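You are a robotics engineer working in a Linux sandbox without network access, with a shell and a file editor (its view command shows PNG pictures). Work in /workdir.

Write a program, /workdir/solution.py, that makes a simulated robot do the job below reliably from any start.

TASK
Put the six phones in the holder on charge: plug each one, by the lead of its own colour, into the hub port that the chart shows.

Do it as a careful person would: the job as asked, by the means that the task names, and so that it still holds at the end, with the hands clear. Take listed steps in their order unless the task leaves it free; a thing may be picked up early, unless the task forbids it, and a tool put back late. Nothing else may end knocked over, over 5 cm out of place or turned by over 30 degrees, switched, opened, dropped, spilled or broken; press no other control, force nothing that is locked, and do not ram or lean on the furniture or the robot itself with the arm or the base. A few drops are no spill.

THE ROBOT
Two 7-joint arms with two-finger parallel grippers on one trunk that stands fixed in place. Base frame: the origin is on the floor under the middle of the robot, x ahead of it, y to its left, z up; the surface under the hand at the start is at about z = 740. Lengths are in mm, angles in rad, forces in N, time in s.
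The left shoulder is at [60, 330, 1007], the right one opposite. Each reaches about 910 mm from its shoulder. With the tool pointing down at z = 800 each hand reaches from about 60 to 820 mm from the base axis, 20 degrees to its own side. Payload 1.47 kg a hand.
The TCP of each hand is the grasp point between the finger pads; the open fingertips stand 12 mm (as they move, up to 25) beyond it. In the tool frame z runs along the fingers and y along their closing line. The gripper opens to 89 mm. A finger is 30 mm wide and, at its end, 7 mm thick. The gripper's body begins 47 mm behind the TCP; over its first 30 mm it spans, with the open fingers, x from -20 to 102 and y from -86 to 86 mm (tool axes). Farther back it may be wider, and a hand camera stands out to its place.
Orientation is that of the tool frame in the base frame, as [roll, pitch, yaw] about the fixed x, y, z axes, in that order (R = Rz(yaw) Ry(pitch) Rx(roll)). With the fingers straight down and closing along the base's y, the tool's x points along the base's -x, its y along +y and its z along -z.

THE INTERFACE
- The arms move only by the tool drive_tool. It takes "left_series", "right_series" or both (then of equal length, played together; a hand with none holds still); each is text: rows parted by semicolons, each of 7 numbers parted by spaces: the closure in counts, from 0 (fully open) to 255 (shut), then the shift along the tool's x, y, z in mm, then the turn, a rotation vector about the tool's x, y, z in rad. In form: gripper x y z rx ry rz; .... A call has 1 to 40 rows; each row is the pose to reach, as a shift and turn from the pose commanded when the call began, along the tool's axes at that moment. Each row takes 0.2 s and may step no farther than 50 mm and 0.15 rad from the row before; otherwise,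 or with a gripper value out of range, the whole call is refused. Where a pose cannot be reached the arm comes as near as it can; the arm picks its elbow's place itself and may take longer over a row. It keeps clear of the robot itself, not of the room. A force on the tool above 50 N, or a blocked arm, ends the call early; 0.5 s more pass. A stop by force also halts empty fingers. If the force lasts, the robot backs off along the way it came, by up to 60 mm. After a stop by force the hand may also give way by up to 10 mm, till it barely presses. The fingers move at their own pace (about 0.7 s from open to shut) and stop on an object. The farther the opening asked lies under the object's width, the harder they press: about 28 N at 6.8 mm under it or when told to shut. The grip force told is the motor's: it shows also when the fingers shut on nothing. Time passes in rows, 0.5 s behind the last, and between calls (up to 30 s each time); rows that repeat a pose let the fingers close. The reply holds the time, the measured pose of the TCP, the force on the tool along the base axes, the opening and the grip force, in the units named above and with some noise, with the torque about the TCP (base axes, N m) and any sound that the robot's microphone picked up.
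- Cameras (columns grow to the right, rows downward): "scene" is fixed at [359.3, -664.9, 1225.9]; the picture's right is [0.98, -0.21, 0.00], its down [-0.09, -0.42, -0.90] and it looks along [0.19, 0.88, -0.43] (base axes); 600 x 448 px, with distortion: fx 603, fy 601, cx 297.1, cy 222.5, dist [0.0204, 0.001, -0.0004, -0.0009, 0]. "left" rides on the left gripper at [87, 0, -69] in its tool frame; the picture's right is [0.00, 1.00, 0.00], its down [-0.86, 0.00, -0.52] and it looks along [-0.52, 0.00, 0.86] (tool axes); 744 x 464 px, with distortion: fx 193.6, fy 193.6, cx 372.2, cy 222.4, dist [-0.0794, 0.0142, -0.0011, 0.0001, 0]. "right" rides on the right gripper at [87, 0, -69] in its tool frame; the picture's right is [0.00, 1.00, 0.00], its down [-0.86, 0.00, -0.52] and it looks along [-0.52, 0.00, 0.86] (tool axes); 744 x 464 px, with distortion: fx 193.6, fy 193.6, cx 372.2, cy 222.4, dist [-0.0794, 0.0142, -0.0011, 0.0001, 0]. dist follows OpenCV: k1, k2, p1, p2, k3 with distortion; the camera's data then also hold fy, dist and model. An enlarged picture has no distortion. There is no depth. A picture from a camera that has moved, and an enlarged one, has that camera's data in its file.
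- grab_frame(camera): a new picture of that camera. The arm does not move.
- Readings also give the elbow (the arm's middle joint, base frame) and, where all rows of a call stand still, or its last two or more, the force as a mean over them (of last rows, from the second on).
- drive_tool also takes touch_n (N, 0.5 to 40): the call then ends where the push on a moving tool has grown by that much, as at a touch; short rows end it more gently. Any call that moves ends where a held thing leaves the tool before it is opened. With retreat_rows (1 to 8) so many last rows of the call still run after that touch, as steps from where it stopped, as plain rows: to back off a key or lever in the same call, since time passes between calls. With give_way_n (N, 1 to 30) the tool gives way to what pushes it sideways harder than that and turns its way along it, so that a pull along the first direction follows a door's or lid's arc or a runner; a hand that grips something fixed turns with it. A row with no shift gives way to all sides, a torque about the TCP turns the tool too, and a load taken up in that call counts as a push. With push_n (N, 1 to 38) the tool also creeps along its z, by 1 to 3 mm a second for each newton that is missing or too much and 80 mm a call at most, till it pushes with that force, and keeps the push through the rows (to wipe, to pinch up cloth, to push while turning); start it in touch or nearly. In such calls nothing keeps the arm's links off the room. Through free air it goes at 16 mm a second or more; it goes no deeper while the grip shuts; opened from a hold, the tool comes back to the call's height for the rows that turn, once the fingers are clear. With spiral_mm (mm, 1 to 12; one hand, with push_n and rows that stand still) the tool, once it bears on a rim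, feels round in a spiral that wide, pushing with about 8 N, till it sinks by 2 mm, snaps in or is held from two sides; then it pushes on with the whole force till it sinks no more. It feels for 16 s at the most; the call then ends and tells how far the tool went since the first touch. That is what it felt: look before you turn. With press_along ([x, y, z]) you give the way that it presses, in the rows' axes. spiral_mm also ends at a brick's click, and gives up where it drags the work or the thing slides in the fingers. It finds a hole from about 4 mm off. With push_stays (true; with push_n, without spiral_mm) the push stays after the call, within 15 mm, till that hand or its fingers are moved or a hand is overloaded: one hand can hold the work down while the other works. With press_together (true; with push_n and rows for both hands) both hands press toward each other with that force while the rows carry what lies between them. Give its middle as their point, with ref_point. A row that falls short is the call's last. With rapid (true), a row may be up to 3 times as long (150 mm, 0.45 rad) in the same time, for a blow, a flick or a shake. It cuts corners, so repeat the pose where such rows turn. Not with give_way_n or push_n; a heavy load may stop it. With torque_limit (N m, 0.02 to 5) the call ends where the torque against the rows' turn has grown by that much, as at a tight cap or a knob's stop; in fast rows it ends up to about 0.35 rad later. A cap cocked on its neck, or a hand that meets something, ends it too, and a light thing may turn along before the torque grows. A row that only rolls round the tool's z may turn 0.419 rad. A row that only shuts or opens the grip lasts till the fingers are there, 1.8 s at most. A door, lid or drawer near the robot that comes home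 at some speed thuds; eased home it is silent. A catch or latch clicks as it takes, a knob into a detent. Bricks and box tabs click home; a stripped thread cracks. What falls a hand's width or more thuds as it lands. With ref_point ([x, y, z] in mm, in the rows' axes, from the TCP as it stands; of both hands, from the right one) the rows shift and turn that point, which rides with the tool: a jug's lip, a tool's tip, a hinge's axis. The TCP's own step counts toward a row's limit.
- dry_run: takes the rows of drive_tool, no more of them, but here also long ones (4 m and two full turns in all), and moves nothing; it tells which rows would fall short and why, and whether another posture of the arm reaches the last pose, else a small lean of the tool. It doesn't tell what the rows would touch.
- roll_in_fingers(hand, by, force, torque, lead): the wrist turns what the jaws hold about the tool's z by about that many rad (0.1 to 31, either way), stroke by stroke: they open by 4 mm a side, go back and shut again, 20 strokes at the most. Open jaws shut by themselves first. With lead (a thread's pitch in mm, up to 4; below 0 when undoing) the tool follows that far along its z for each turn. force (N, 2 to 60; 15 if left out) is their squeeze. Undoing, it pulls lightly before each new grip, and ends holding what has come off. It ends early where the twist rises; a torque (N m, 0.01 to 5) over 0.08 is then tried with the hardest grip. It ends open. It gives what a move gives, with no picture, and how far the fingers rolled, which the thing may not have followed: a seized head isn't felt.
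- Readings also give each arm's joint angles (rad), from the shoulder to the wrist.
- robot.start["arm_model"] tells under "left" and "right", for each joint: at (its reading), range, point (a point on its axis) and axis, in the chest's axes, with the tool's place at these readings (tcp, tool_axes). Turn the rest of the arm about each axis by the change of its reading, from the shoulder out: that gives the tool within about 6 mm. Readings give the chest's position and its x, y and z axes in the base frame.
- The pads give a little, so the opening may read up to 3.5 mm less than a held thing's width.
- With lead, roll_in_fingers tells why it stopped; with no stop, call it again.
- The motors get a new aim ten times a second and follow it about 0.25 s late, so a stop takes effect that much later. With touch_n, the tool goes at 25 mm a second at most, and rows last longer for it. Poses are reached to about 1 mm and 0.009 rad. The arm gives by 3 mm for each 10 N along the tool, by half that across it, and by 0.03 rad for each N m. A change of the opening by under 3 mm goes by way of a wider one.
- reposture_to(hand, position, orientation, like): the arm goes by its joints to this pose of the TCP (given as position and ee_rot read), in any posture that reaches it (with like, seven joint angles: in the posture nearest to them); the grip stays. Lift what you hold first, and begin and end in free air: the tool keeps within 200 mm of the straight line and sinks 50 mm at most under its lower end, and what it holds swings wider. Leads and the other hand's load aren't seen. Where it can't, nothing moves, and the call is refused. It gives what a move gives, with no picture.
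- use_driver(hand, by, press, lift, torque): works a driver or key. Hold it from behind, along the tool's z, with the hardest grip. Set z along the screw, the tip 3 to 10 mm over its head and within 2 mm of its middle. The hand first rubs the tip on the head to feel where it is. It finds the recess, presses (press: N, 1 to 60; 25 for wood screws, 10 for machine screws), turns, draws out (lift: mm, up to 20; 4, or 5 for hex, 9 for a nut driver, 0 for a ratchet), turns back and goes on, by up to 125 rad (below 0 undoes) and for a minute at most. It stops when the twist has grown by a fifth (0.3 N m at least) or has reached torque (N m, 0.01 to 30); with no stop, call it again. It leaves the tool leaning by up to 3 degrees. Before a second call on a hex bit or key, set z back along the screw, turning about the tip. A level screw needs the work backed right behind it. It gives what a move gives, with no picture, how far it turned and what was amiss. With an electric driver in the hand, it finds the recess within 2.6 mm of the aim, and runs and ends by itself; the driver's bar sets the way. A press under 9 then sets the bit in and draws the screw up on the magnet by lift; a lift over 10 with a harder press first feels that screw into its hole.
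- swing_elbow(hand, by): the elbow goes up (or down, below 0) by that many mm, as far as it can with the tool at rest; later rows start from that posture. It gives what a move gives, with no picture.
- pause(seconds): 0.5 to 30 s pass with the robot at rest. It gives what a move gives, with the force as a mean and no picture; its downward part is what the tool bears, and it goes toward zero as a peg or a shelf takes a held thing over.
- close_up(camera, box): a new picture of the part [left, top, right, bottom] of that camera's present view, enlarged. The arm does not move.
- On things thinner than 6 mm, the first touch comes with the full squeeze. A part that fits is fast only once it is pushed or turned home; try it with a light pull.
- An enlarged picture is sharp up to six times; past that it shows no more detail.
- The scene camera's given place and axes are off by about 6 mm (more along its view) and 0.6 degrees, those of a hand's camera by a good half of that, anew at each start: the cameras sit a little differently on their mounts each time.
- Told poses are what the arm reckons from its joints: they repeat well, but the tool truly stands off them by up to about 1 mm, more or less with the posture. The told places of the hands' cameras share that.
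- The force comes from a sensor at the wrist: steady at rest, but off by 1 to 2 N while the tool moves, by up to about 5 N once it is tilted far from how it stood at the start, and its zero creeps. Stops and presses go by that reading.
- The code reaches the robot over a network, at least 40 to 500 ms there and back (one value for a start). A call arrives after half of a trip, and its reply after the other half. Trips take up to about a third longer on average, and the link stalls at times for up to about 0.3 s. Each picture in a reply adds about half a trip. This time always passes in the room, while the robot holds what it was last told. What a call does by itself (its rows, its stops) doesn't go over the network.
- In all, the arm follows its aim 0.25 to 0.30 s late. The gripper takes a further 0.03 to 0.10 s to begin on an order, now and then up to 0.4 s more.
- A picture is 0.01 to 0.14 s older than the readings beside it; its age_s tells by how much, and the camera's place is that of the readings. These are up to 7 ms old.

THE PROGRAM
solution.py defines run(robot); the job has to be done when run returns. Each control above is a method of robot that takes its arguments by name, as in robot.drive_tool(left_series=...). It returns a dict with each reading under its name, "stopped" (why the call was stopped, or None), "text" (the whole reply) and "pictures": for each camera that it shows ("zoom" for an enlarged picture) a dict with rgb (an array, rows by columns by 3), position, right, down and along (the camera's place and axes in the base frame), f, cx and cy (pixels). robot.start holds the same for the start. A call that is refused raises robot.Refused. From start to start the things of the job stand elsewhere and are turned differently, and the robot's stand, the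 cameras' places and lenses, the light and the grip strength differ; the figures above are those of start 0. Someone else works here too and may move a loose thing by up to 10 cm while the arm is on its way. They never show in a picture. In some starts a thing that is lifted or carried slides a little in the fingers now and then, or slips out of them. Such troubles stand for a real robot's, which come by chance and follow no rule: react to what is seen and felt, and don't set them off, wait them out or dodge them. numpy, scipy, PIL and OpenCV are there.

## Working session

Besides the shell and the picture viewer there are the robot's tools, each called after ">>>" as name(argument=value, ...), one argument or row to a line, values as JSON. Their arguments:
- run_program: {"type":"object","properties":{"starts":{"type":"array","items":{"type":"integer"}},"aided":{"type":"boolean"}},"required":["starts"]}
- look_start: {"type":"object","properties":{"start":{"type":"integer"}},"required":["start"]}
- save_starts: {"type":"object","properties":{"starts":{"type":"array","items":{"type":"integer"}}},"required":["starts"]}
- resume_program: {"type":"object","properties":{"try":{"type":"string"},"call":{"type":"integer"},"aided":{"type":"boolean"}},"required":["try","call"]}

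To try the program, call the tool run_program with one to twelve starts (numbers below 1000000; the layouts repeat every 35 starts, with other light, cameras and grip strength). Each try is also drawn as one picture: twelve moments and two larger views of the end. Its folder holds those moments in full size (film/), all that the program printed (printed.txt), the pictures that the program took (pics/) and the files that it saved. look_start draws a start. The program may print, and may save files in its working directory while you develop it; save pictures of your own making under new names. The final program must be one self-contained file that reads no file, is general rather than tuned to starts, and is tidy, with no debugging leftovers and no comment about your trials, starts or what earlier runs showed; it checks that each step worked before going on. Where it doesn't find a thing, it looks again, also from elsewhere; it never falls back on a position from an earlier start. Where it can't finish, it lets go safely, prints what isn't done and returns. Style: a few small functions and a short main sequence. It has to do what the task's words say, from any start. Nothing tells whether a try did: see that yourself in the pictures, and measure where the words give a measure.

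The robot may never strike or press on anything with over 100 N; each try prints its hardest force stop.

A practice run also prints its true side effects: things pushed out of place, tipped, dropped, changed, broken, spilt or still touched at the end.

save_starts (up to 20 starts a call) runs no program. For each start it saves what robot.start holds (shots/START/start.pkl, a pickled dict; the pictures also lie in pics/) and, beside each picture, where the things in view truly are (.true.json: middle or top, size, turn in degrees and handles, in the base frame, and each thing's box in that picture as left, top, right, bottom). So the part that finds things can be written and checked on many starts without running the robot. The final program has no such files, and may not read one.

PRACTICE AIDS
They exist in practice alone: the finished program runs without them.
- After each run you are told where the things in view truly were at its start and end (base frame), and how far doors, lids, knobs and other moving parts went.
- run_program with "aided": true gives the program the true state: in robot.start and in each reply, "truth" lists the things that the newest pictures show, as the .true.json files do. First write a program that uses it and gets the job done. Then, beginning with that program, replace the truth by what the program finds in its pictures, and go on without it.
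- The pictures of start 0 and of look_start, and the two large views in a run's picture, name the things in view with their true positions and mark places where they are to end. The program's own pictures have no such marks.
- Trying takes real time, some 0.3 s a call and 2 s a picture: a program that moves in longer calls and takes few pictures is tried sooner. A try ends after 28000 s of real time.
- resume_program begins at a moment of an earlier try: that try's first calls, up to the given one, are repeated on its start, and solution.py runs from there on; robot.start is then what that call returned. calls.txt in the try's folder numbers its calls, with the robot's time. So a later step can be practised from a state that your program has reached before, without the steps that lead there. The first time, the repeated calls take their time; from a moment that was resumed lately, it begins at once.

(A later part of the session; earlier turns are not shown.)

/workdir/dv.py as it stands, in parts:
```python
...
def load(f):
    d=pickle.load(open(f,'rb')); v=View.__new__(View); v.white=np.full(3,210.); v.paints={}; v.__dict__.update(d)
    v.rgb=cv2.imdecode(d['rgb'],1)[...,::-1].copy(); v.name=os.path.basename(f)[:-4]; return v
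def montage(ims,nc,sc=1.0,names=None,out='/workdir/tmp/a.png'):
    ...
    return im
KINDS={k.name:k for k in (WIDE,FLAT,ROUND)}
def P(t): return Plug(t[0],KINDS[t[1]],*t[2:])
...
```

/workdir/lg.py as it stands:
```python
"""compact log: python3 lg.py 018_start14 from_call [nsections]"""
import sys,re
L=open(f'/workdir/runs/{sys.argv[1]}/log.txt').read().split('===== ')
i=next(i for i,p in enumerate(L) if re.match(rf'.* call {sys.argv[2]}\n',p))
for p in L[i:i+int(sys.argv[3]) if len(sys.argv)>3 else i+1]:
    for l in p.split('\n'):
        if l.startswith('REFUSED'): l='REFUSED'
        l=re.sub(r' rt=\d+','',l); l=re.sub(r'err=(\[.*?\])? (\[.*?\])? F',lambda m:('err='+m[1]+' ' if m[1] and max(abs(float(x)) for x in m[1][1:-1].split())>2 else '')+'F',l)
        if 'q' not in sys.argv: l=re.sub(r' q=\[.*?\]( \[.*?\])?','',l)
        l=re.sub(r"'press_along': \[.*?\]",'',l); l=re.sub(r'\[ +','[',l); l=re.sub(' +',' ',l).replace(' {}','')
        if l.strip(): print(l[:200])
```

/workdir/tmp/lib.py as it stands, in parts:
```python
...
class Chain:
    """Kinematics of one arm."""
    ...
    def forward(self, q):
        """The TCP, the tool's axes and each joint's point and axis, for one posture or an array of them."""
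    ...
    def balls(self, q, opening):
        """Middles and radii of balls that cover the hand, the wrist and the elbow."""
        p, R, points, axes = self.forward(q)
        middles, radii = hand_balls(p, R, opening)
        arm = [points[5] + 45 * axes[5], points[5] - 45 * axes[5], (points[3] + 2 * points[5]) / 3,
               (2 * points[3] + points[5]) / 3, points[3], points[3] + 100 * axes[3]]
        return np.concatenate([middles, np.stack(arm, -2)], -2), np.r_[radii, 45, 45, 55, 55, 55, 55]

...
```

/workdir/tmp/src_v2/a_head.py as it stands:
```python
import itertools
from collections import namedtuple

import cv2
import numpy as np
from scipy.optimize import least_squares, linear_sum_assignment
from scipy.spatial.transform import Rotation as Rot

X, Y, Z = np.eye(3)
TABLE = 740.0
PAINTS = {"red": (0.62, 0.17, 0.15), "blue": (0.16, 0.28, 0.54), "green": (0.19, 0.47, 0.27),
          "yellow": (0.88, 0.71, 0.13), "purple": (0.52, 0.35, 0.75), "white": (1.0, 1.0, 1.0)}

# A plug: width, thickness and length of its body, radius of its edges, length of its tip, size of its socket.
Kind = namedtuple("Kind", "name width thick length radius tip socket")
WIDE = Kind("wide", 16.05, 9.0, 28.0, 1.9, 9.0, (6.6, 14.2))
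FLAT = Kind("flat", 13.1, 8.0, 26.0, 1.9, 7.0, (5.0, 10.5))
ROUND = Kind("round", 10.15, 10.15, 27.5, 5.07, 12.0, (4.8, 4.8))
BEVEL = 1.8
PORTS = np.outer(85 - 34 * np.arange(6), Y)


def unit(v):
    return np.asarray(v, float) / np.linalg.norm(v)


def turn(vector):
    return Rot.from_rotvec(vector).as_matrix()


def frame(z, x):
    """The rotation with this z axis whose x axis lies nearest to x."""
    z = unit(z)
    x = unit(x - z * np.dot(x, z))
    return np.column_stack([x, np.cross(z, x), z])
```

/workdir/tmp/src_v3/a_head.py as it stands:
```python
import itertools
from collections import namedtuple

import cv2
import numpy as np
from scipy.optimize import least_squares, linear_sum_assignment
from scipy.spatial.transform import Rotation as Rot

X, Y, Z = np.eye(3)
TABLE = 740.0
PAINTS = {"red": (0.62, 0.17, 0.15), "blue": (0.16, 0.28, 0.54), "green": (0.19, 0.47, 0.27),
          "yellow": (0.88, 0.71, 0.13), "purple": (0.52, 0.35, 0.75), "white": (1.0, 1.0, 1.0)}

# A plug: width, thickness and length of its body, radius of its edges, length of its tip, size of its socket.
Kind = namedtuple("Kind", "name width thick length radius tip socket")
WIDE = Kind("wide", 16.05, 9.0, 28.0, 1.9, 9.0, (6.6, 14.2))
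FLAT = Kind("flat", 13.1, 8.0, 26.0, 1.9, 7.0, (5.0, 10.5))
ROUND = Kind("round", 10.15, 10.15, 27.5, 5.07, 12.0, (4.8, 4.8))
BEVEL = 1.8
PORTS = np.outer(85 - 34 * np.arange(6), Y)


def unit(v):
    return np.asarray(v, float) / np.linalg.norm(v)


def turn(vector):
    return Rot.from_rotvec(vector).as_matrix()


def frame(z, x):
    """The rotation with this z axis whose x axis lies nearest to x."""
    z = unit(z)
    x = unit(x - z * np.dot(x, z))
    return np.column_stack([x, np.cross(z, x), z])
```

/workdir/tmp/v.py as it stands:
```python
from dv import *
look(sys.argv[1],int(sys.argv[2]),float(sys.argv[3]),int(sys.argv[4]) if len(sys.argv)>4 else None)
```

View /workdir/tmp/a.png

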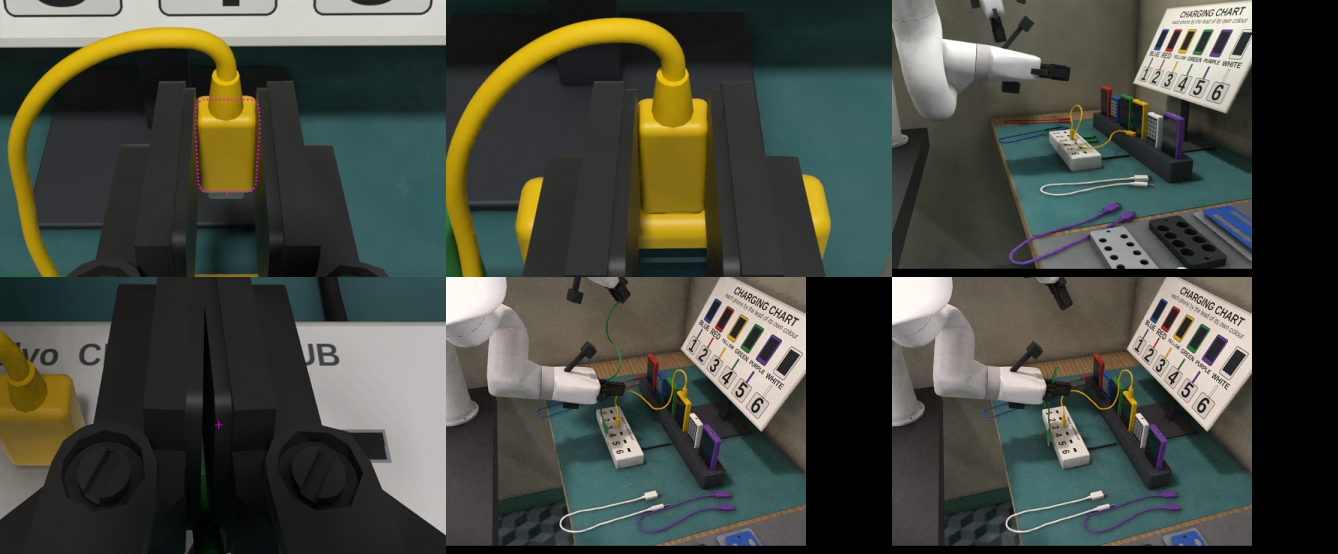

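```bash
cd /workdir; export PYTHONPATH=$PYTHONPATH:/workdir:/workdir/tmp; ls runs/021_start62 | grep -E 'scene|close_yellow' | sed 's/.pkl//' | tr '\n' ' '; echo; ls runs/021_start48 | grep -E 'scene|close_green' | sed 's/.pkl//' | tr '\n' ' '; python3 - <<'EOF'
from dv import *
fs=sorted(glob.glob('/workdir/runs/021_start62/*_scene.pkl'))[1:11]+sorted(glob.glob('/workdir/runs/021_start48/*_scene.pkl'))[3:11]
seen=[];ims=[];nm=[]
for f in fs:
    ims.append(load(f).rgb[150:448,130:500]); nm.append(f[-17:-10])
montage(ims,5,0.8,nm)
EOF
```

```text
002_close_yellow 014_scene 020_scene 024_scene 025_scene 027_close_yellow 028_scene 030_close_yellow 031_scene 033_close_yellow 034_scene 036_close_yellow 037_scene 039_close_yellow 040_scene 042_close_yellow 043_scene 045_close_yellow 046_scene 060_scene 072_scene 084_scene 096_scene 108_scene 110_close_yellow 111_scene 113_close_yellow 117_scene 118_scene 122_scene 123_scene 127_scene 128_scene 
012_scene 014_close_green 021_scene 022_scene 028_scene 031_close_green 032_scene 038_close_green 039_scene 041_close_green 042_scene 044_close_green 045_scene 047_close_green 048_scene 051_close_green 052_scene 064_scene 076_scene 088_scene 091_scene 103_scene 106_close_green 107_scene 109_close_green 
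```

View /workdir/tmp/a.png

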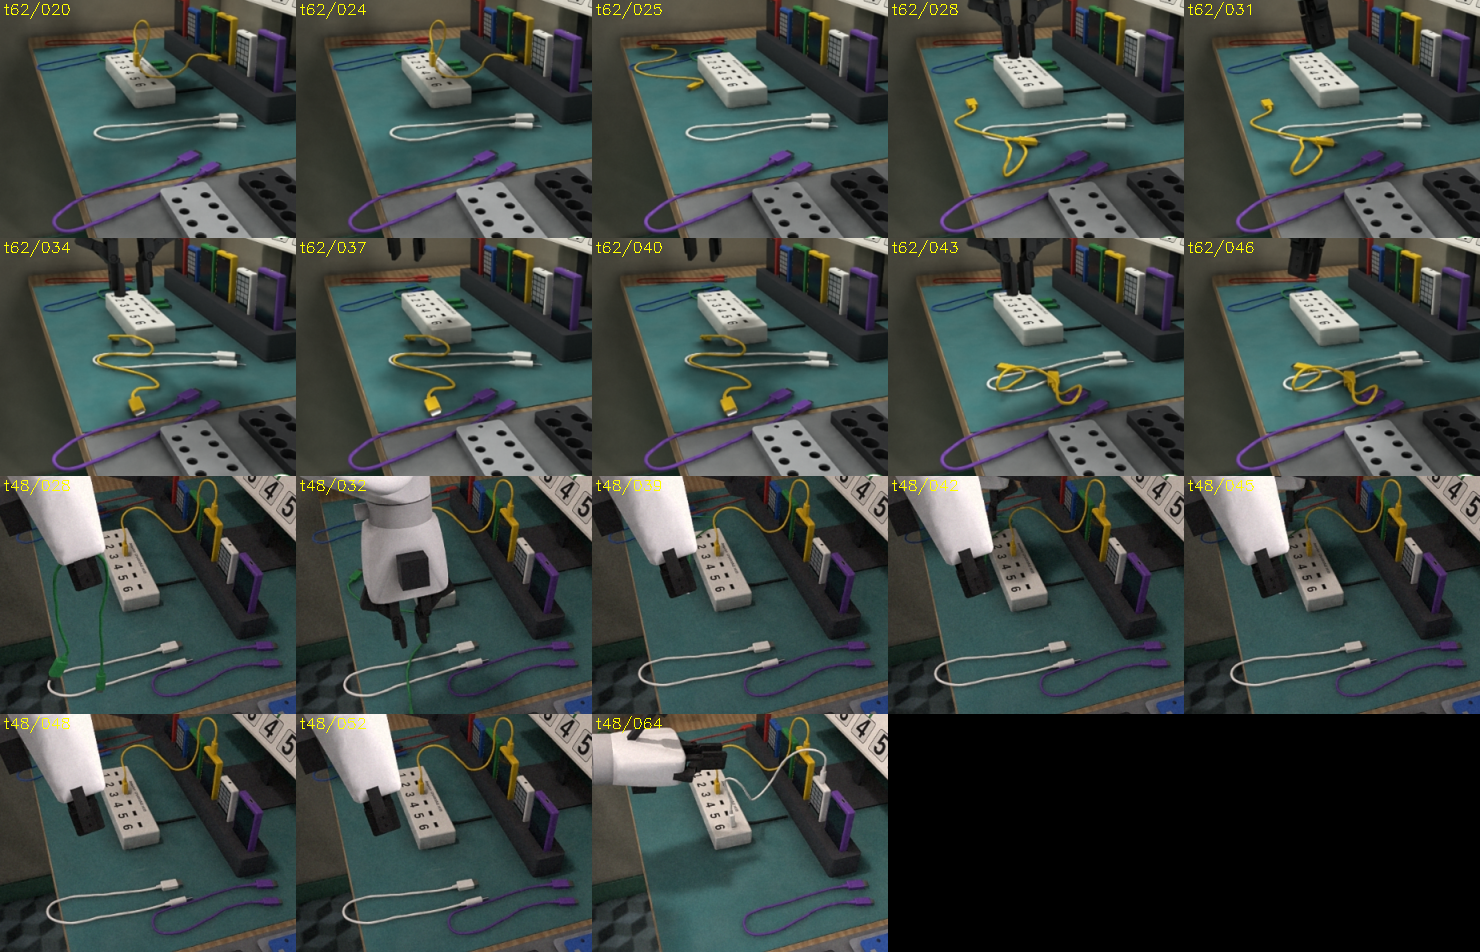

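```bash
cd /workdir; export PYTHONPATH=$PYTHONPATH:/workdir:/workdir/tmp; python3 tmp/v.py "021_start62/026_search* 021_start62/030_close* 021_start62/035_search* 021_start62/036_close* 021_start62/045_close* 021_start48/040_search* 021_start48/041_close* 021_start48/050_search* 021_start48/051_close*" 3 0.62; python3 lg.py 021_start62 161 1 | grep -E 'search|NOTRAVEL' | cut -c1-200 | head -4;  python3 lg.py 021_start62 669 1 q | cut -c1-200; python3 lg.py 021_start62 669 0 q;  grep -B12 -m1 'call 669' runs/021_start62/log.txt | cut -c1-60,100-250 | sed 's/  */ /g' | tail -8
```

```text
search -70 20 ['yellow flat [463.1 81.1 744.7] yaw=-142 dip=0 roll=2 s=0.86']
NOTRAVEL right [481.44 95.2 917.16] [0.78 0.61 -0.17 0.6 -0.79 -0.13 -0.21 0. -0.98] 0
NOTRAVEL right [483.12 96.49 918.06] [0.75 0.61 -0.25 0.58 -0.79 -0.19 -0.31 0. -0.95] 0
NOTRAVEL right [484.83 97.8 918.7 ] [0.71 0.61 -0.34 0.55 -0.79 -0.27 -0.43 0. -0.9 ] 0
yellow plug_in 0 1203.9 call 669
NOTRAVEL right [575.16 -28.33 1109.81] [-0.77 0.25 0.59 0.2 0.97 -0.15 -0.6 0. -0.8 ] 0
SETBACK it cannot be slackened
 move l t=1197.7 rt=2038 p=[378.2 -90.4 902.8] err=[-0.7 02] w=50.1 q=[ 1.17 0.19 0.08 2.42 -1.96 1.08 2.64] {} 
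pair (array([37.7, 23.8, 37.9]), array([-0.07, -0.14, 0.31]w -99.0 tilt 20 z [856.0, 905.0] err [ 1.2 -0.5 0.9]')
 repo l t=1200.4 rt=2043 p=[489. -79.6 896.9] err=[-0.1 0w=50.1 q=[ 0.32 0.32 0.62 2.25 -2.2 0.86 2.8 ] [-0. 0. 0.01 -0. 0. 0. -0.01] 
near 0.25 [-0.06 -0.15 0.31] 0.83 TRUE [534.0, -92.0, 880.0r [ 1.3 -0.6 0.8]
 move l t=1202.3 rt=2047 p=[527.7 -88.2 891.3] err=[-0.4 -03] w=50.1 q=[ 0.3 0.42 0.59 2.13 -2.25 0.81 2.75] {} 
 move l t=1203.9 rt=2049 p=[528.5 -88.2 891.4] err= F=[-0.9 2.13 -2.25 0.81 2.75] {} 
width 16.0
===== yellow plug_in 0 1203.9 call 669Traceback (most recent call last):
  File "/workdir/tmp/v.py", line 2, in <module>
    look(sys.argv[1],int(sys.argv[2]),float(sys.argv[3]),int(sys.argv[4]) if len(sys.argv)>4 else None)
    ~~~~^^^^^^^^^^^^^^^^^^^^^^^^^^^^^^^^^^^^^^^^^^^^^^^^^^^^^^^^^^^^^^^^^^^^^^^^^^^^^^^^^^^^^^^^^^^^^^^
  File "/workdir/dv.py", line 40, in look
    montage([drawn(f)[:,crop:744-crop] if crop else drawn(f) for f in fs],nc,sc,[f.split('/')[-2].split('start')[1]+':'+os.path.basename(f)[:-4] for f in fs])
                                                    ~~~~~^^^
  File "/workdir/dv.py", line 35, in drawn
    for t in getattr(v,'plugs',[]): draw(v,P(t),im)
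                                           ~^^^
  File "/workdir/dv.py", line 32, in P
    def P(t): return Plug(t[0],KINDS[t[1]],*t[2:])
                               ~~~~~^^^^^^
KeyError: 'cable'
```

View /workdir/tmp/a.png

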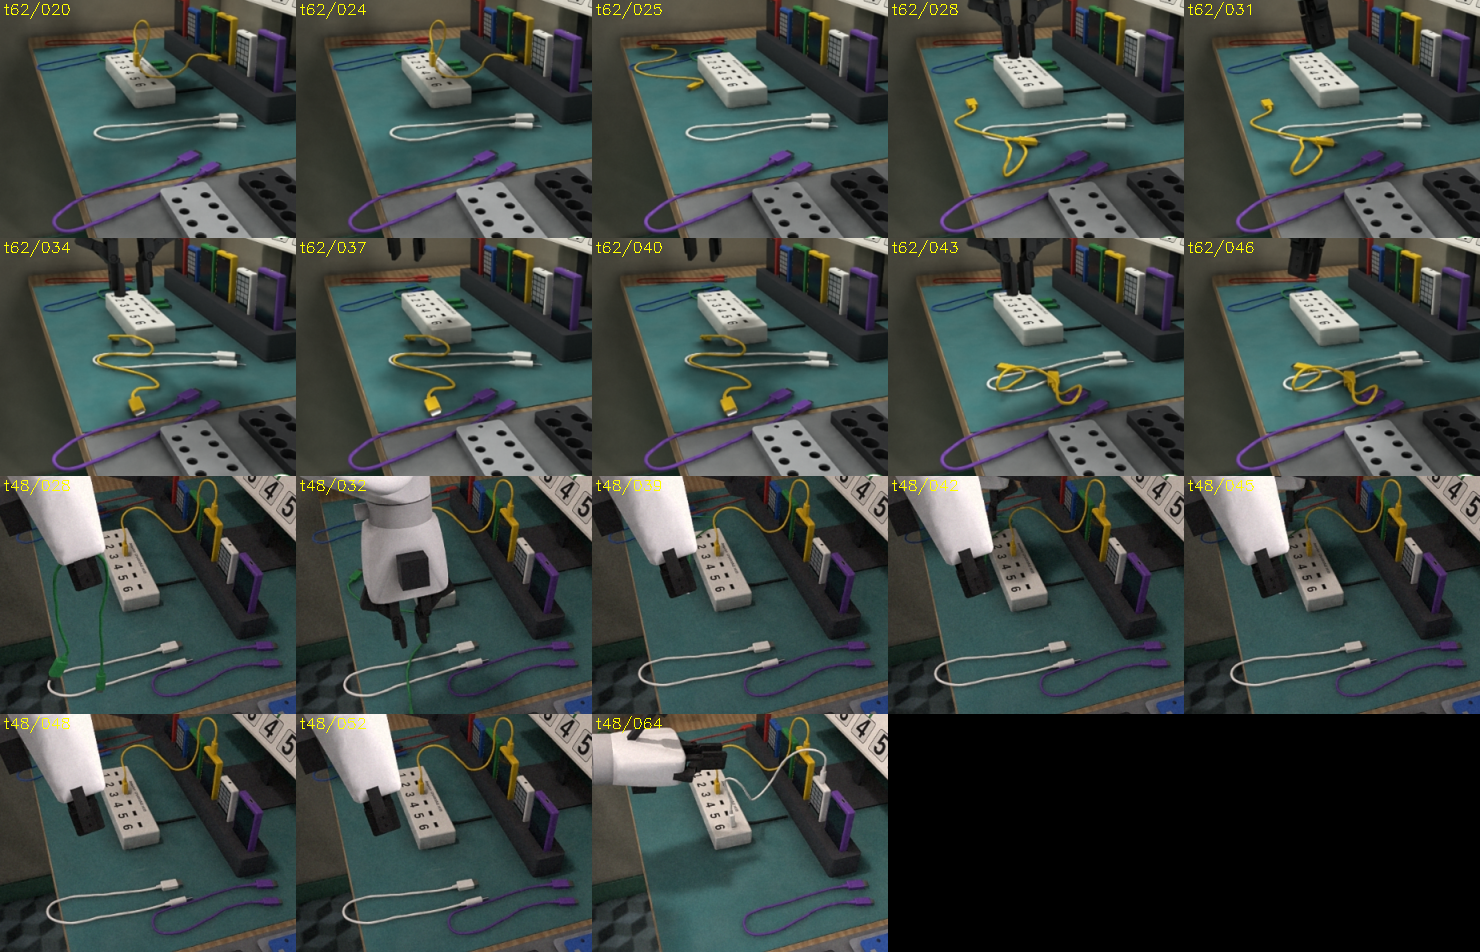

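```bash
cd /workdir; export PYTHONPATH=$PYTHONPATH:/workdir:/workdir/tmp; sed -i 's/for k in (WIDE,FLAT,ROUND)}/for k in (WIDE,FLAT,ROUND,CABLE)}/; s/for t in getattr(v,.plugs.,\[\]): draw/for t in [t for t in getattr(v,"plugs",[]) if t[1]!="cable"]: draw/' dv.py; python3 tmp/v.py "021_start62/026_search* 021_start62/030_close* 021_start62/035_search* 021_start62/036_close* 021_start62/045_close* 021_start48/040_search* 021_start48/041_close* 021_start48/050_search* 021_start48/051_close*" 3 0.62
```

```text
(no output)
```

View /workdir/tmp/a.png

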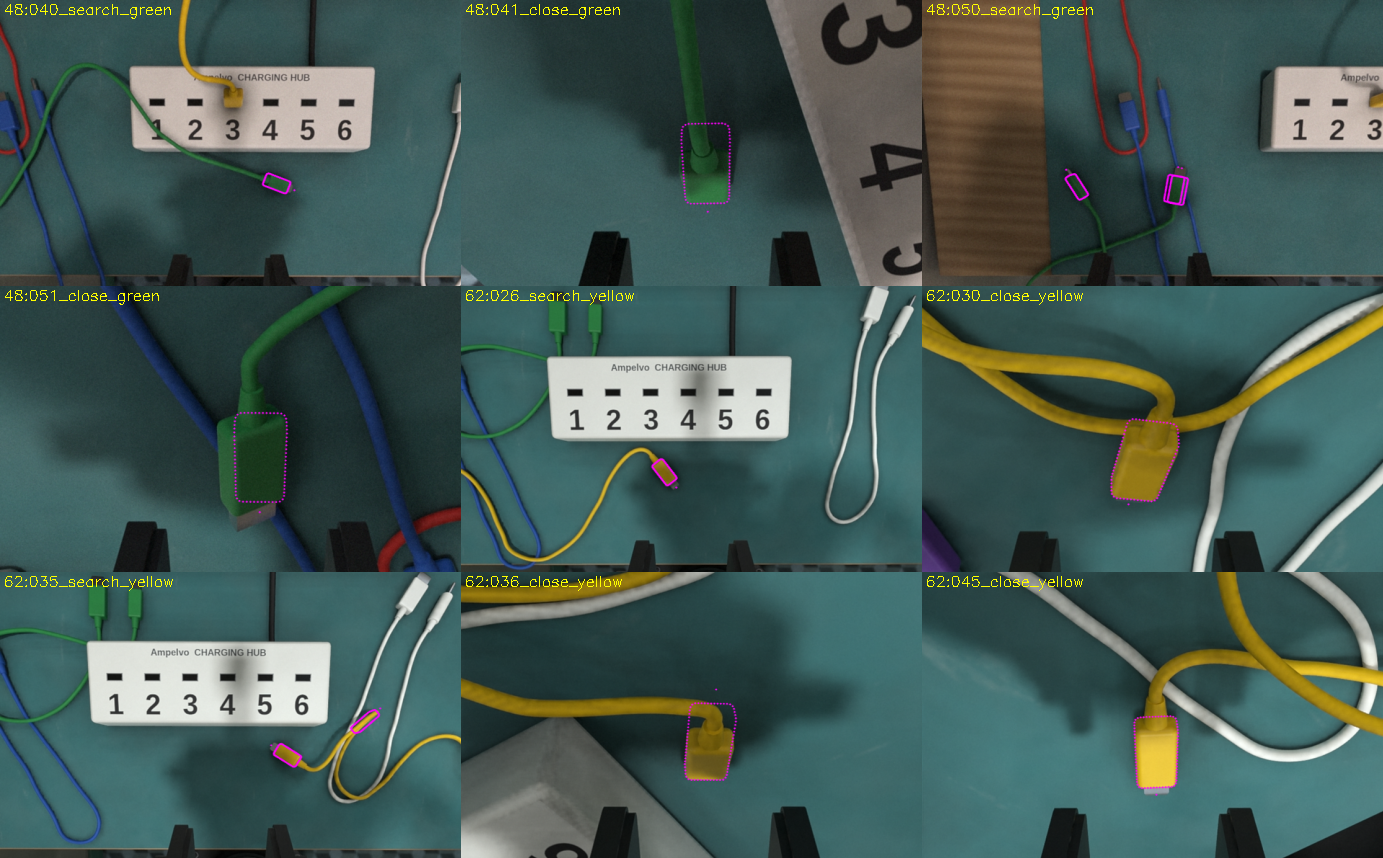

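```bash
cd /workdir; grep -n -A42 '^def hand_over' tmp/src_v4a/h_hang.py | cut -c1-170; grep -n -B1 -A16 '^def plug_in' tmp/src_v4a/i_seat.py | cut -c1-170; python3 sm.py 021 49 61 65 41 45 46 | cut -c1-220
```

```text
85:def hand_over(lead, end):
86-    """Lets the lead hang from the hand that holds it, and takes its free end with the other hand."""
87-    holder, turned = end.hand.other, 0.0
88-    way = station(holder)[1]
89-    for _ in range(3):
90-        hang(holder, turned)
91-        plug, view = await_plug(end)
92-        askew = np.arctan2(np.cross(way, -plug.axes[:, 2])[2], way @ -plug.axes[:, 2])
93-        if abs(askew) < 0.6 and take(end, plug, view):
94-            return make_way(lead, holder)
95-        turned = ((turned - askew) * holder.sign + 2.3) % np.pi * holder.sign - 2.3 * holder.sign
96-    raise Setback("the hanging plug is out of reach")
97-
98-
99-def make_way(lead, holder):
100-    """With a plug in each hand: slackens the lead, and leaves room for the wide plug to go to its port."""
101-    taker = holder.other
102-    above = lead.port.at + [30, 125 * holder.sign, min(holder.p[2] - taker.p[2], 380) - 45]
103-    need(holder.shift(above, holder.R) or holder.travel(above, holder.R), "the lead cannot be slackened")
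104-    if taker is lead.hand:
105-        need(taker.travel(lead.port.at + [-30, 230 * taker.sign, 170], frame(X - 0.25 * Z, Z)), "there is no room")
106-
107-
75-
76:def plug_in(end):
77-    """Plugs in the plug that an end's hand holds, and lets go of it."""
78-    hand = end.hand
79-    if not hand.firm:
80-        return put_down(hand)
81-    if not hand.other.held:
82-        park(hand.other)
83-    need(bring(end, *over(end, 58, 30)), "the socket is out of reach")
84-    end.done = any(seat(end) for _ in range(2))
85-    if end.done:
86-        release(hand)
87-    hand.move(hand.p + 16 * Z, step=8)
88-    hand.move(hand.p + [-60 * end.done, 0, 30], step=15)
89-    hand.bench.update()
90-    need(end.done, "the plug does not go in")
91-
92-
## 41: snaps 12 refusals 7 END cpu 51 real 1420
    red plug_in@422 held 0.83 moved [0. 0. 0.] sock [-0.4 -0.2 0. ] 0.95 poke -0.2 rim 1.0 hub 9.1 snap | NOTRAVEL
## 45: snaps 12 refusals 1 END cpu 79 real 1682
    white plug_in@217 held 0.64 moved [ 1.1 -1.6 0.8] sock [1.2 0. 0. ] 0.49 sock [-1.2 0.4 0. ] 1.0 poke -0.0 rim 1.7 phone 15.8 snap | HIDDEN
    red fetch@388 srch1 flat [539.7 309. 744.7] yaw=-26 dip=1 roll=-0 s=0.80 t=40.9 | something lies close beside it
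    red fetch@400 srch1 wide [554.7 341.4 745. ] yaw=-26 dip=2 roll=0 s=0.82 t=111.4 | something lies close beside it
    red fetch@410 srch1 flat [539.6 309. 744.7] yaw=-25 dip=1 roll=-0 s=0.81 t=41.6 | something lies close beside it
    red fetch@420 srch5 | it lies out of sight or out of reach
    red let_go@447 
    red plug_in@489 | NOTRAVEL; it cannot be slackened
    red plug_in@490 | NOTRAVEL; it cannot be slackened
    red let_go@491 
    red plug_in@507 | NOTRAVEL; it cannot be slackened
    red plug_in@508 | NOTRAVEL; it cannot be slackened
## 46: snaps 12 refusals 7 END cpu 83 real 1716
    white fetch@168 srch5 wide [ 621.6 -217.2 746.5] yaw=-45 dip=-1 roll=-1 s=0.29 | it does not lie where it seemed to
    white fetch@187 srch5 cable [ 552.5 -101.7 742. ] yaw=105 dip=-0 roll=0 s=0.66 t=1.2 w=2.5
    white let_go@206 | NOTRAVEL
    blue fetch@285 srch1 round [591.6 251.4 746.5] yaw=-10 dip=-1 roll=-0 s=0.78 t=3.2 | something lies close beside it
    blue let_go@315 
    purple hand_over@409 hang3/2 near 0.25 [-0. 0.01 -0.01] 0.8 w=15.6
    red fetch@484 srch1 wide [704.8 327.2 745.5] yaw=5 dip=1 roll=0 s=0.86 t=-0.2 w=16.0 | NOTRAVELx9
    red let_go@500 
## 49: snaps 12 refusals 10 END cpu 82 real 1788
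    green hand_over@114 hang3/2 near 0.25 [-0.07 0.01 -0.66] 0.59 w=15.7
    green plug_in@160 held 0.76 moved [-0.2 -1. -0.1] sock [-0.2 0. 0. ] 0.99 poke -0.3 rim 1.2 phone 8.2 snap | NOTRAVEL; OUTWARD
    purple fetch@323 srch1 cable [ 521.7 -192.2 742. ] yaw=0 dip=-0 roll=0 s=0.80 t=1.5 w=1.9 | NOTRAVELx5
    purple let_go@339 
    purple fetch@350 srch5 wide [278.1 94.5 744.7] yaw=116 dip=1 roll=-0 s=0.86 t=1.2 w=16.0
    purple let_go@371 | NOTRAVEL
    purple fetch@382 srch1 cable [251. -74. 742.] yaw=120 dip=-0 roll=0 s=0.74 t=1.7 w=3.2 | NOTRAVELx9
    purple let_go@393 
    purple fetch@404 srch2 flat [ 326.7 -205.6 747.4] yaw=-27 dip=-0 roll=82 s=0.29 | it does not lie where it seemed to
    purple let_go@430 
    purple hand_over@453 hang2/2 near 0.25 [-0.06 -0.15 0.28] 0.69 w=16.0 | NOTRAVEL
    purple plug_in@497 held 0.79 moved [ 2.6 -1. 1.5] sock [0.2 0.6 0. ] 1.0 poke 0.4 rim 0.5 phone 7.7 snap | NOTRAVEL; OUTWARD
    red fetch@518 srch1 flat [557.8 342.7 743.7] yaw=6 dip=1 roll=0 s=0.82 t=1.5 w=13.1 | NOTRAVEL
## 61: snaps 12 refusals 4 END cpu 50 real 1437
    yellow hand_over@45 hang2/1 near 0.25 [-0.33 -0.06 -0.49] 0.74 w=16.0 | NOTRAVEL
    blue fetch@240 srch3 round [489.1 336.7 744.7] yaw=-14 dip=-1 roll=1 s=0.77 t=2.0 w=10.1
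## 65: snaps 12 refusals 6 END cpu 56 real 1561
    green hand_over@111 hang2/2 near 0.25 [0.02 0.04 0.06] 0.71 w=16.1
    purple let_go@330 | NOTRAVELx2
    purple hand_over@354 hang4/2 near 0.25 [-0.33 0.03 0.01] 0.74 w=16.1
    purple plug_in@403 held 0.79 moved [-1. -0.6 -0.7] sock [ 0.4 -0.4 0. ] 0.99 poke -3.1 rim 2.1 phone 11.6 snap | NOTRAVEL; OUTWARD
```

```bash
cd /workdir; export PYTHONPATH=$PYTHONPATH:/workdir:/workdir/tmp; python3 lg.py 021_start45 388 2 q | cut -c1-200 | grep -v '^search' | head -24; grep -B14 -m1 'call 489' runs/021_start45/log.txt | grep -E '^  (move|repo) l|^pair' | tail -2| sed 's/  */ /g' | cut -c1-200; grep -B30 -m1 'call 489' runs/021_start45/log.txt | grep -E '^  (move|repo)' | tail -9| sed 's/  */ /g; s/err.*q=/q=/' | cut -c1-120; python3 lg.py 021_start45 489 1 q | cut -c1-200
```

```text
red fetch 0 578.0 call 388
 repo r t=580.9 p=[475.5 -209.2 984.6] F=[0.3 0.2 0. ] w=18.7 q=[0.36 -0.48 0.05 2.85 0.56 -0.08 -0.07] [0.01 -0. -0.04 0.01 -0.16 -0. 0.12] 
 repo r t=583.1 p=[404.3 -281.8 1035.2] F=[0.5 0.3 -0.1] w=18.7 q=[0.14 -0.61 0.01 2.45 -0.03 1.11 0.17] [0.02 0. -0.01 -0. -0.01 -0. 0.01] 
 move l t=584.1 p=[404.7 338.5 1035.4] F=[-0.4 -0.3 -0.1] w=29.6 q=[-0.24 -0.64 0.17 2.45 0.13 1.12 -0.14] 
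 repo l t=585.9 p=[532.2 187.6 946.3] F=[-0.9 -0.2 0.1] w=29.6 q=[-0.27 -0.15 0.59 2.38 -0.11 0.49 0.41] [-0.04 -0. 0.04 0. 0.02 -0. -0.02] 
 repo l t=591.4 p=[518.2 319.7 916. ] F=[-0.7 -0.6 0.3] w=29.6 q=[-0.88 -0.14 0.86 2.35 0.31 0.72 2.44] [-0.05 -0.01 0.05 -0. 0.02 0.01 -0.01] 
grip flat Grip(way=1, lean=0.21, roll=0)
 move l t=592.8 p=[517.3 318. 813.4] err=[-0.6 -1.9 2.3] F=[-0.7 0. 0. ] w=29.6 q=[-0.82 0.19 0.79 2.45 -0.08 0.38 2.7 ] the left forearm leant on something, up to 30 N: 
close red flat [539.7 309. 744.7] yaw=-26 dip=1 roll=-0 s=0.80 moved [1.2 -0.3 0.3] TRUE [527.0, 315.0, 744.0] yaw -116.0 tilt 90 z [740.0, 748.0] err [0.1 0.1 0.9]
 move l t=594.0 p=[519.9 318.1 810.7] err=[1.1 -0.9 27.2] F=[-0.8 -0.4 0.2] w=19.5 q=[-0.78 0.2 0.76 2.46 -0.13 0.35 2.74] stopped in row 2 (left hand): the arm was blocked (forearm on something outsi
 move l t=595.5 p=[522.1 317.2 808.4] err=[3.3 -1.8 44.9] F=[-0.7 -0.2 0.1] w=19.5 q=[-0.75 0.2 0.73 2.46 -0.17 0.32 2.77] {'touch_n': 3} stopped in row 5 (left hand): the arm was blocked (forearm on 
touch 40.9
SETBACK something lies close beside it
 move l t=597.2 p=[522.1 317.2 915. ] F=[-0.8 -0.2 0.2] w=19.5 q=[-0.81 -0.13 0.81 2.37 0.27 0.67 2.47] the left forearm leant on something, up to 28 N: hardest press of base, trunk or arm so far: 56 
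red fetch 1 597.2 call 400
 move l t=598.4 p=[522.2 317.4 914.9] F=[-0.6 -0.3 0.1] w=29.6 q=[-0.81 -0.13 0.81 2.37 0.27 0.67 2.47] hardest press of base, trunk or arm so far: 56 N stops so far: 2
 repo l t=601.8 p=[531.9 187.8 946.2] F=[-0.9 -0.5 -0.1] w=29.6 q=[-0.38 -0.16 0.7 2.39 -0.06 0.49 0.37] [0.06 0.01 -0.07 -0. -0.03 0. 0.02] hardest press of base, trunk or arm so far: 56 N stops so f
 repo l t=607.1 p=[533.4 352.7 915.1] F=[-0.7 -0.1 0.3] w=29.6 q=[-1.36 -0.12 1.26 2.29 0.34 0.74 2.34] [-0.06 -0.02 0.05 -0. 0.03 0.01 -0.02] hardest press of base, trunk or arm so far: 56 N stops so
grip wide Grip(way=1, lean=0.21, roll=0)
 move l t=608.2 p=[532.3 355.7 885.7] err=[-0.9 2.8 75.4] F=[-0.7 0. -0.1] w=29.6 q=[-1.39 0.05 1.31 2.33 0.08 0.63 2.51] stopped in row 3 (left hand): the arm was blocked (forearm on something outsid
close red wide [554.7 341.4 745. ] yaw=-26 dip=2 roll=0 s=0.82 moved [0.9 -0.8 0.6] TRUE [543.0, 347.0, 744.0] yaw -116.0 tilt 90 z [740.0, 749.0] err [-1. 0.5 1.3]
 move l t=609.4 p=[533.3 351.5 883.5] err=[-0.5 0.1 100.1] F=[-0.6 -0.6 -0.1] w=21.4 q=[-1.36 0.07 1.3 2.33 0.04 0.62 2.53] stopped in row 2 (left hand): the arm was blocked; the commanded pose is now
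 move l t=610.7 p=[533.5 346.7 878.8] err=[-0.3 -4.7 115.4] F=[-0.7 -0.5 0. ] w=21.4 q=[-1.33 0.09 1.28 2.34 -0.01 0.61 2.57] {'touch_n': 3} stopped in row 4 (left hand): the arm was blocked (forearm 
touch 111.4
 move l t=737.6 rt=1415 p=[ 537.4 207.7 1260.5] err=[0.1 0.3 0.5] [0. 0. 0.] F=[-0.5 -0.1 -0.3] w=13.3 q=[-0.03 -0.28 0.37 1.7 -0.31 1.19 -2.44] {} hardest press of base, trunk or arm so far: 62 N sto
pair (array([ 7. , -8.8, 51.1]), array([ 0.4 , -0.11, 0.11]), 0.81, 'TRUE [502.0, 188.0, 895.0] yaw -93.0 tilt 10 z [871.0, 919.0] err [ 0.8 -1.5 -0.1]')
 move l t=734.4 rt=1410 p=[ 430.4 84.4 1260. ] q=[ 0.02 -0.37 0.63 1.69 -0.32 1.38 -2.16] {} hardest press of base, trun
 move l t=737.6 rt=1415 p=[ 537.4 207.7 1260.5] q=[-0.03 -0.28 0.37 1.7 -0.31 1.19 -2.44] {} hardest press of base, trun
 move r t=738.6 rt=1417 p=[ 404.9 -281.2 1034.7] q=[ 0.15 -0.61 0.01 2.45 -0.03 1.11 0.17] {} hardest press of base, tru
 repo r t=742.3 rt=1424 p=[ 410.3 -101.5 967.3] q=[ 0.78 -0.26 0.16 2.49 -1.02 1.02 1.42] [ 0.03 0. -0.03 -0. -0.01 0.01
 repo r t=744.5 rt=1427 p=[404.8 80.5 903.1] q=[ 1.1 0.17 0.04 2.44 -2.13 1. 2.68] [ 0.06 0. -0.06 -0. 0. -0.01 0. ] har
 move r t=747.7 rt=1433 p=[380.7 157.7 903.9] q=[ 1.16 0.33 0.11 2.22 -1.98 1.05 2.57] {} hardest press of base, trunk o
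 repo r t=749.7 rt=1437 p=[454.4 192.1 908.8] q=[ 1.14 0.64 0.12 1.68 -1.51 1.24 2.12] [ 0. 0. -0. -0. 0. 0. 0.] hardest
 move r t=751.3 rt=1441 p=[494. 187.2 904.4] q=[ 1.09 0.66 0.09 1.67 -1.59 1.15 2.14] {} hardest press of base, trunk or
 move r t=752.8 rt=1443 p=[494.1 187.2 904.7] q=[ 1.09 0.65 0.09 1.68 -1.59 1.15 2.14] {} hardest press of base, trunk o
red plug_in 0 752.8 call 489
NOTRAVEL left [574.45 204.59 1109.97] [-0.76 -0.31 0.57 -0.24 0.95 0.19 -0.6 0. -0.8 ] 0
SETBACK it cannot be slackened
```

```bash
cd /workdir; export PYTHONPATH=$PYTHONPATH:/workdir:/workdir/tmp; grep -cE 'leant|was blocked' runs/02[01]*/log.txt runs/018*/log.txt | grep -v ':0'; grep -hE 'leant|was blocked' runs/021_start45/log.txt | sed 's/.*q=/q=/; s/  */ /g' | cut -c1-330 | head -4; python3 - <<'EOF'
from dv import *
st=pickle.load(open('/workdir/shots/10/start.pkl','rb')); c=Chain(st,'left')
for q in ([-0.82,0.19,0.79,2.45,-0.08,0.38,2.7],[-1.39,0.05,1.31,2.33,0.08,0.63,2.51],[-0.81,-0.13,0.81,2.37,0.27,0.67,2.47]):
    q=np.array(q); p,R,pts,ax=c.forward(q); m,r=c.balls(q,20); print(p.round(),'elbow',pts[3].round(),'ax4',ax[3].round(2),'wrist',pts[5].round(), 'j5',pts[4].round(), 'housing',(pts[3]+100*ax[3]).round())
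ims=[cv2.imread(f)[...,::-1] for f in sorted(glob.glob('/workdir/shots/10/pics/*.png'))]
fs=sorted(glob.glob('/workdir/runs/021_start45/*_scene.pkl')); print([os.path.basename(f)[:3] for f in fs]); print(sorted(os.listdir('/workdir/runs/021_start45/film')))
montage([ims[0],load(fs[5]).rgb],2,1)
EOF
```

```text
runs/021_start41/log.txt:10
runs/021_start45/log.txt:12
runs/021_start46/log.txt:2
runs/018_start1/log.txt:3
q=[-0.82 0.19 0.79 2.45 -0.08 0.38 2.7 ] {} the left forearm leant on something, up to 30 N: 
q=[-0.78 0.2 0.76 2.46 -0.13 0.35 2.74] {} stopped in row 2 (left hand): the arm was blocked (forearm on something outside); the commanded pose is now the measured one the left forearm leant on something, up to 57 N: hardest press of base, trunk or arm so far: 56 N stops so far: 1
q=[-0.75 0.2 0.73 2.46 -0.17 0.32 2.77] {'touch_n': 3} stopped in row 5 (left hand): the arm was blocked (forearm on something outside); the commanded pose is now the measured one the left forearm leant on something, up to 53 N: hardest press of base, trunk or arm so far: 56 N stops so far: 2
q=[-0.81 -0.13 0.81 2.37 0.27 0.67 2.47] {} the left forearm leant on something, up to 28 N: hardest press of base, trunk or arm so far: 56 N stops so far: 2
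[517. 324. 813.] elbow [ 150.  372. 1288.] ax4 [-0.04  0.99 -0.13] wrist [ 398.  348. 1040.] j5 [ 398.  348. 1040.] housing [ 146.  471. 1274.]
[532. 356. 886.] elbow [ 115.  349. 1299.] ax4 [-0.08  1.   -0.05] wrist [ 414.  364. 1116.] j5 [ 414.  364. 1116.] housing [ 107.  448. 1294.]
[520. 316. 912.] elbow [  86.  303. 1302.] ax4 [-0.    1.    0.09] wrist [ 396.  319. 1139.] j5 [ 396.  319. 1139.] housing [  86.  402. 1312.]
['012', '024', '037', '049', '061', '064', '067', '070', '076', '079', '085', '086', '090', '091', '104']
['00_0s.png', '01_49s.png', '02_85s.png', '03_141s.png', '04_224s.png', '05_308s.png', '06_458s.png', '07_578s.png', '08_653s.png', '09_753s.png', '10_771s.png', '11_920s.png']
```

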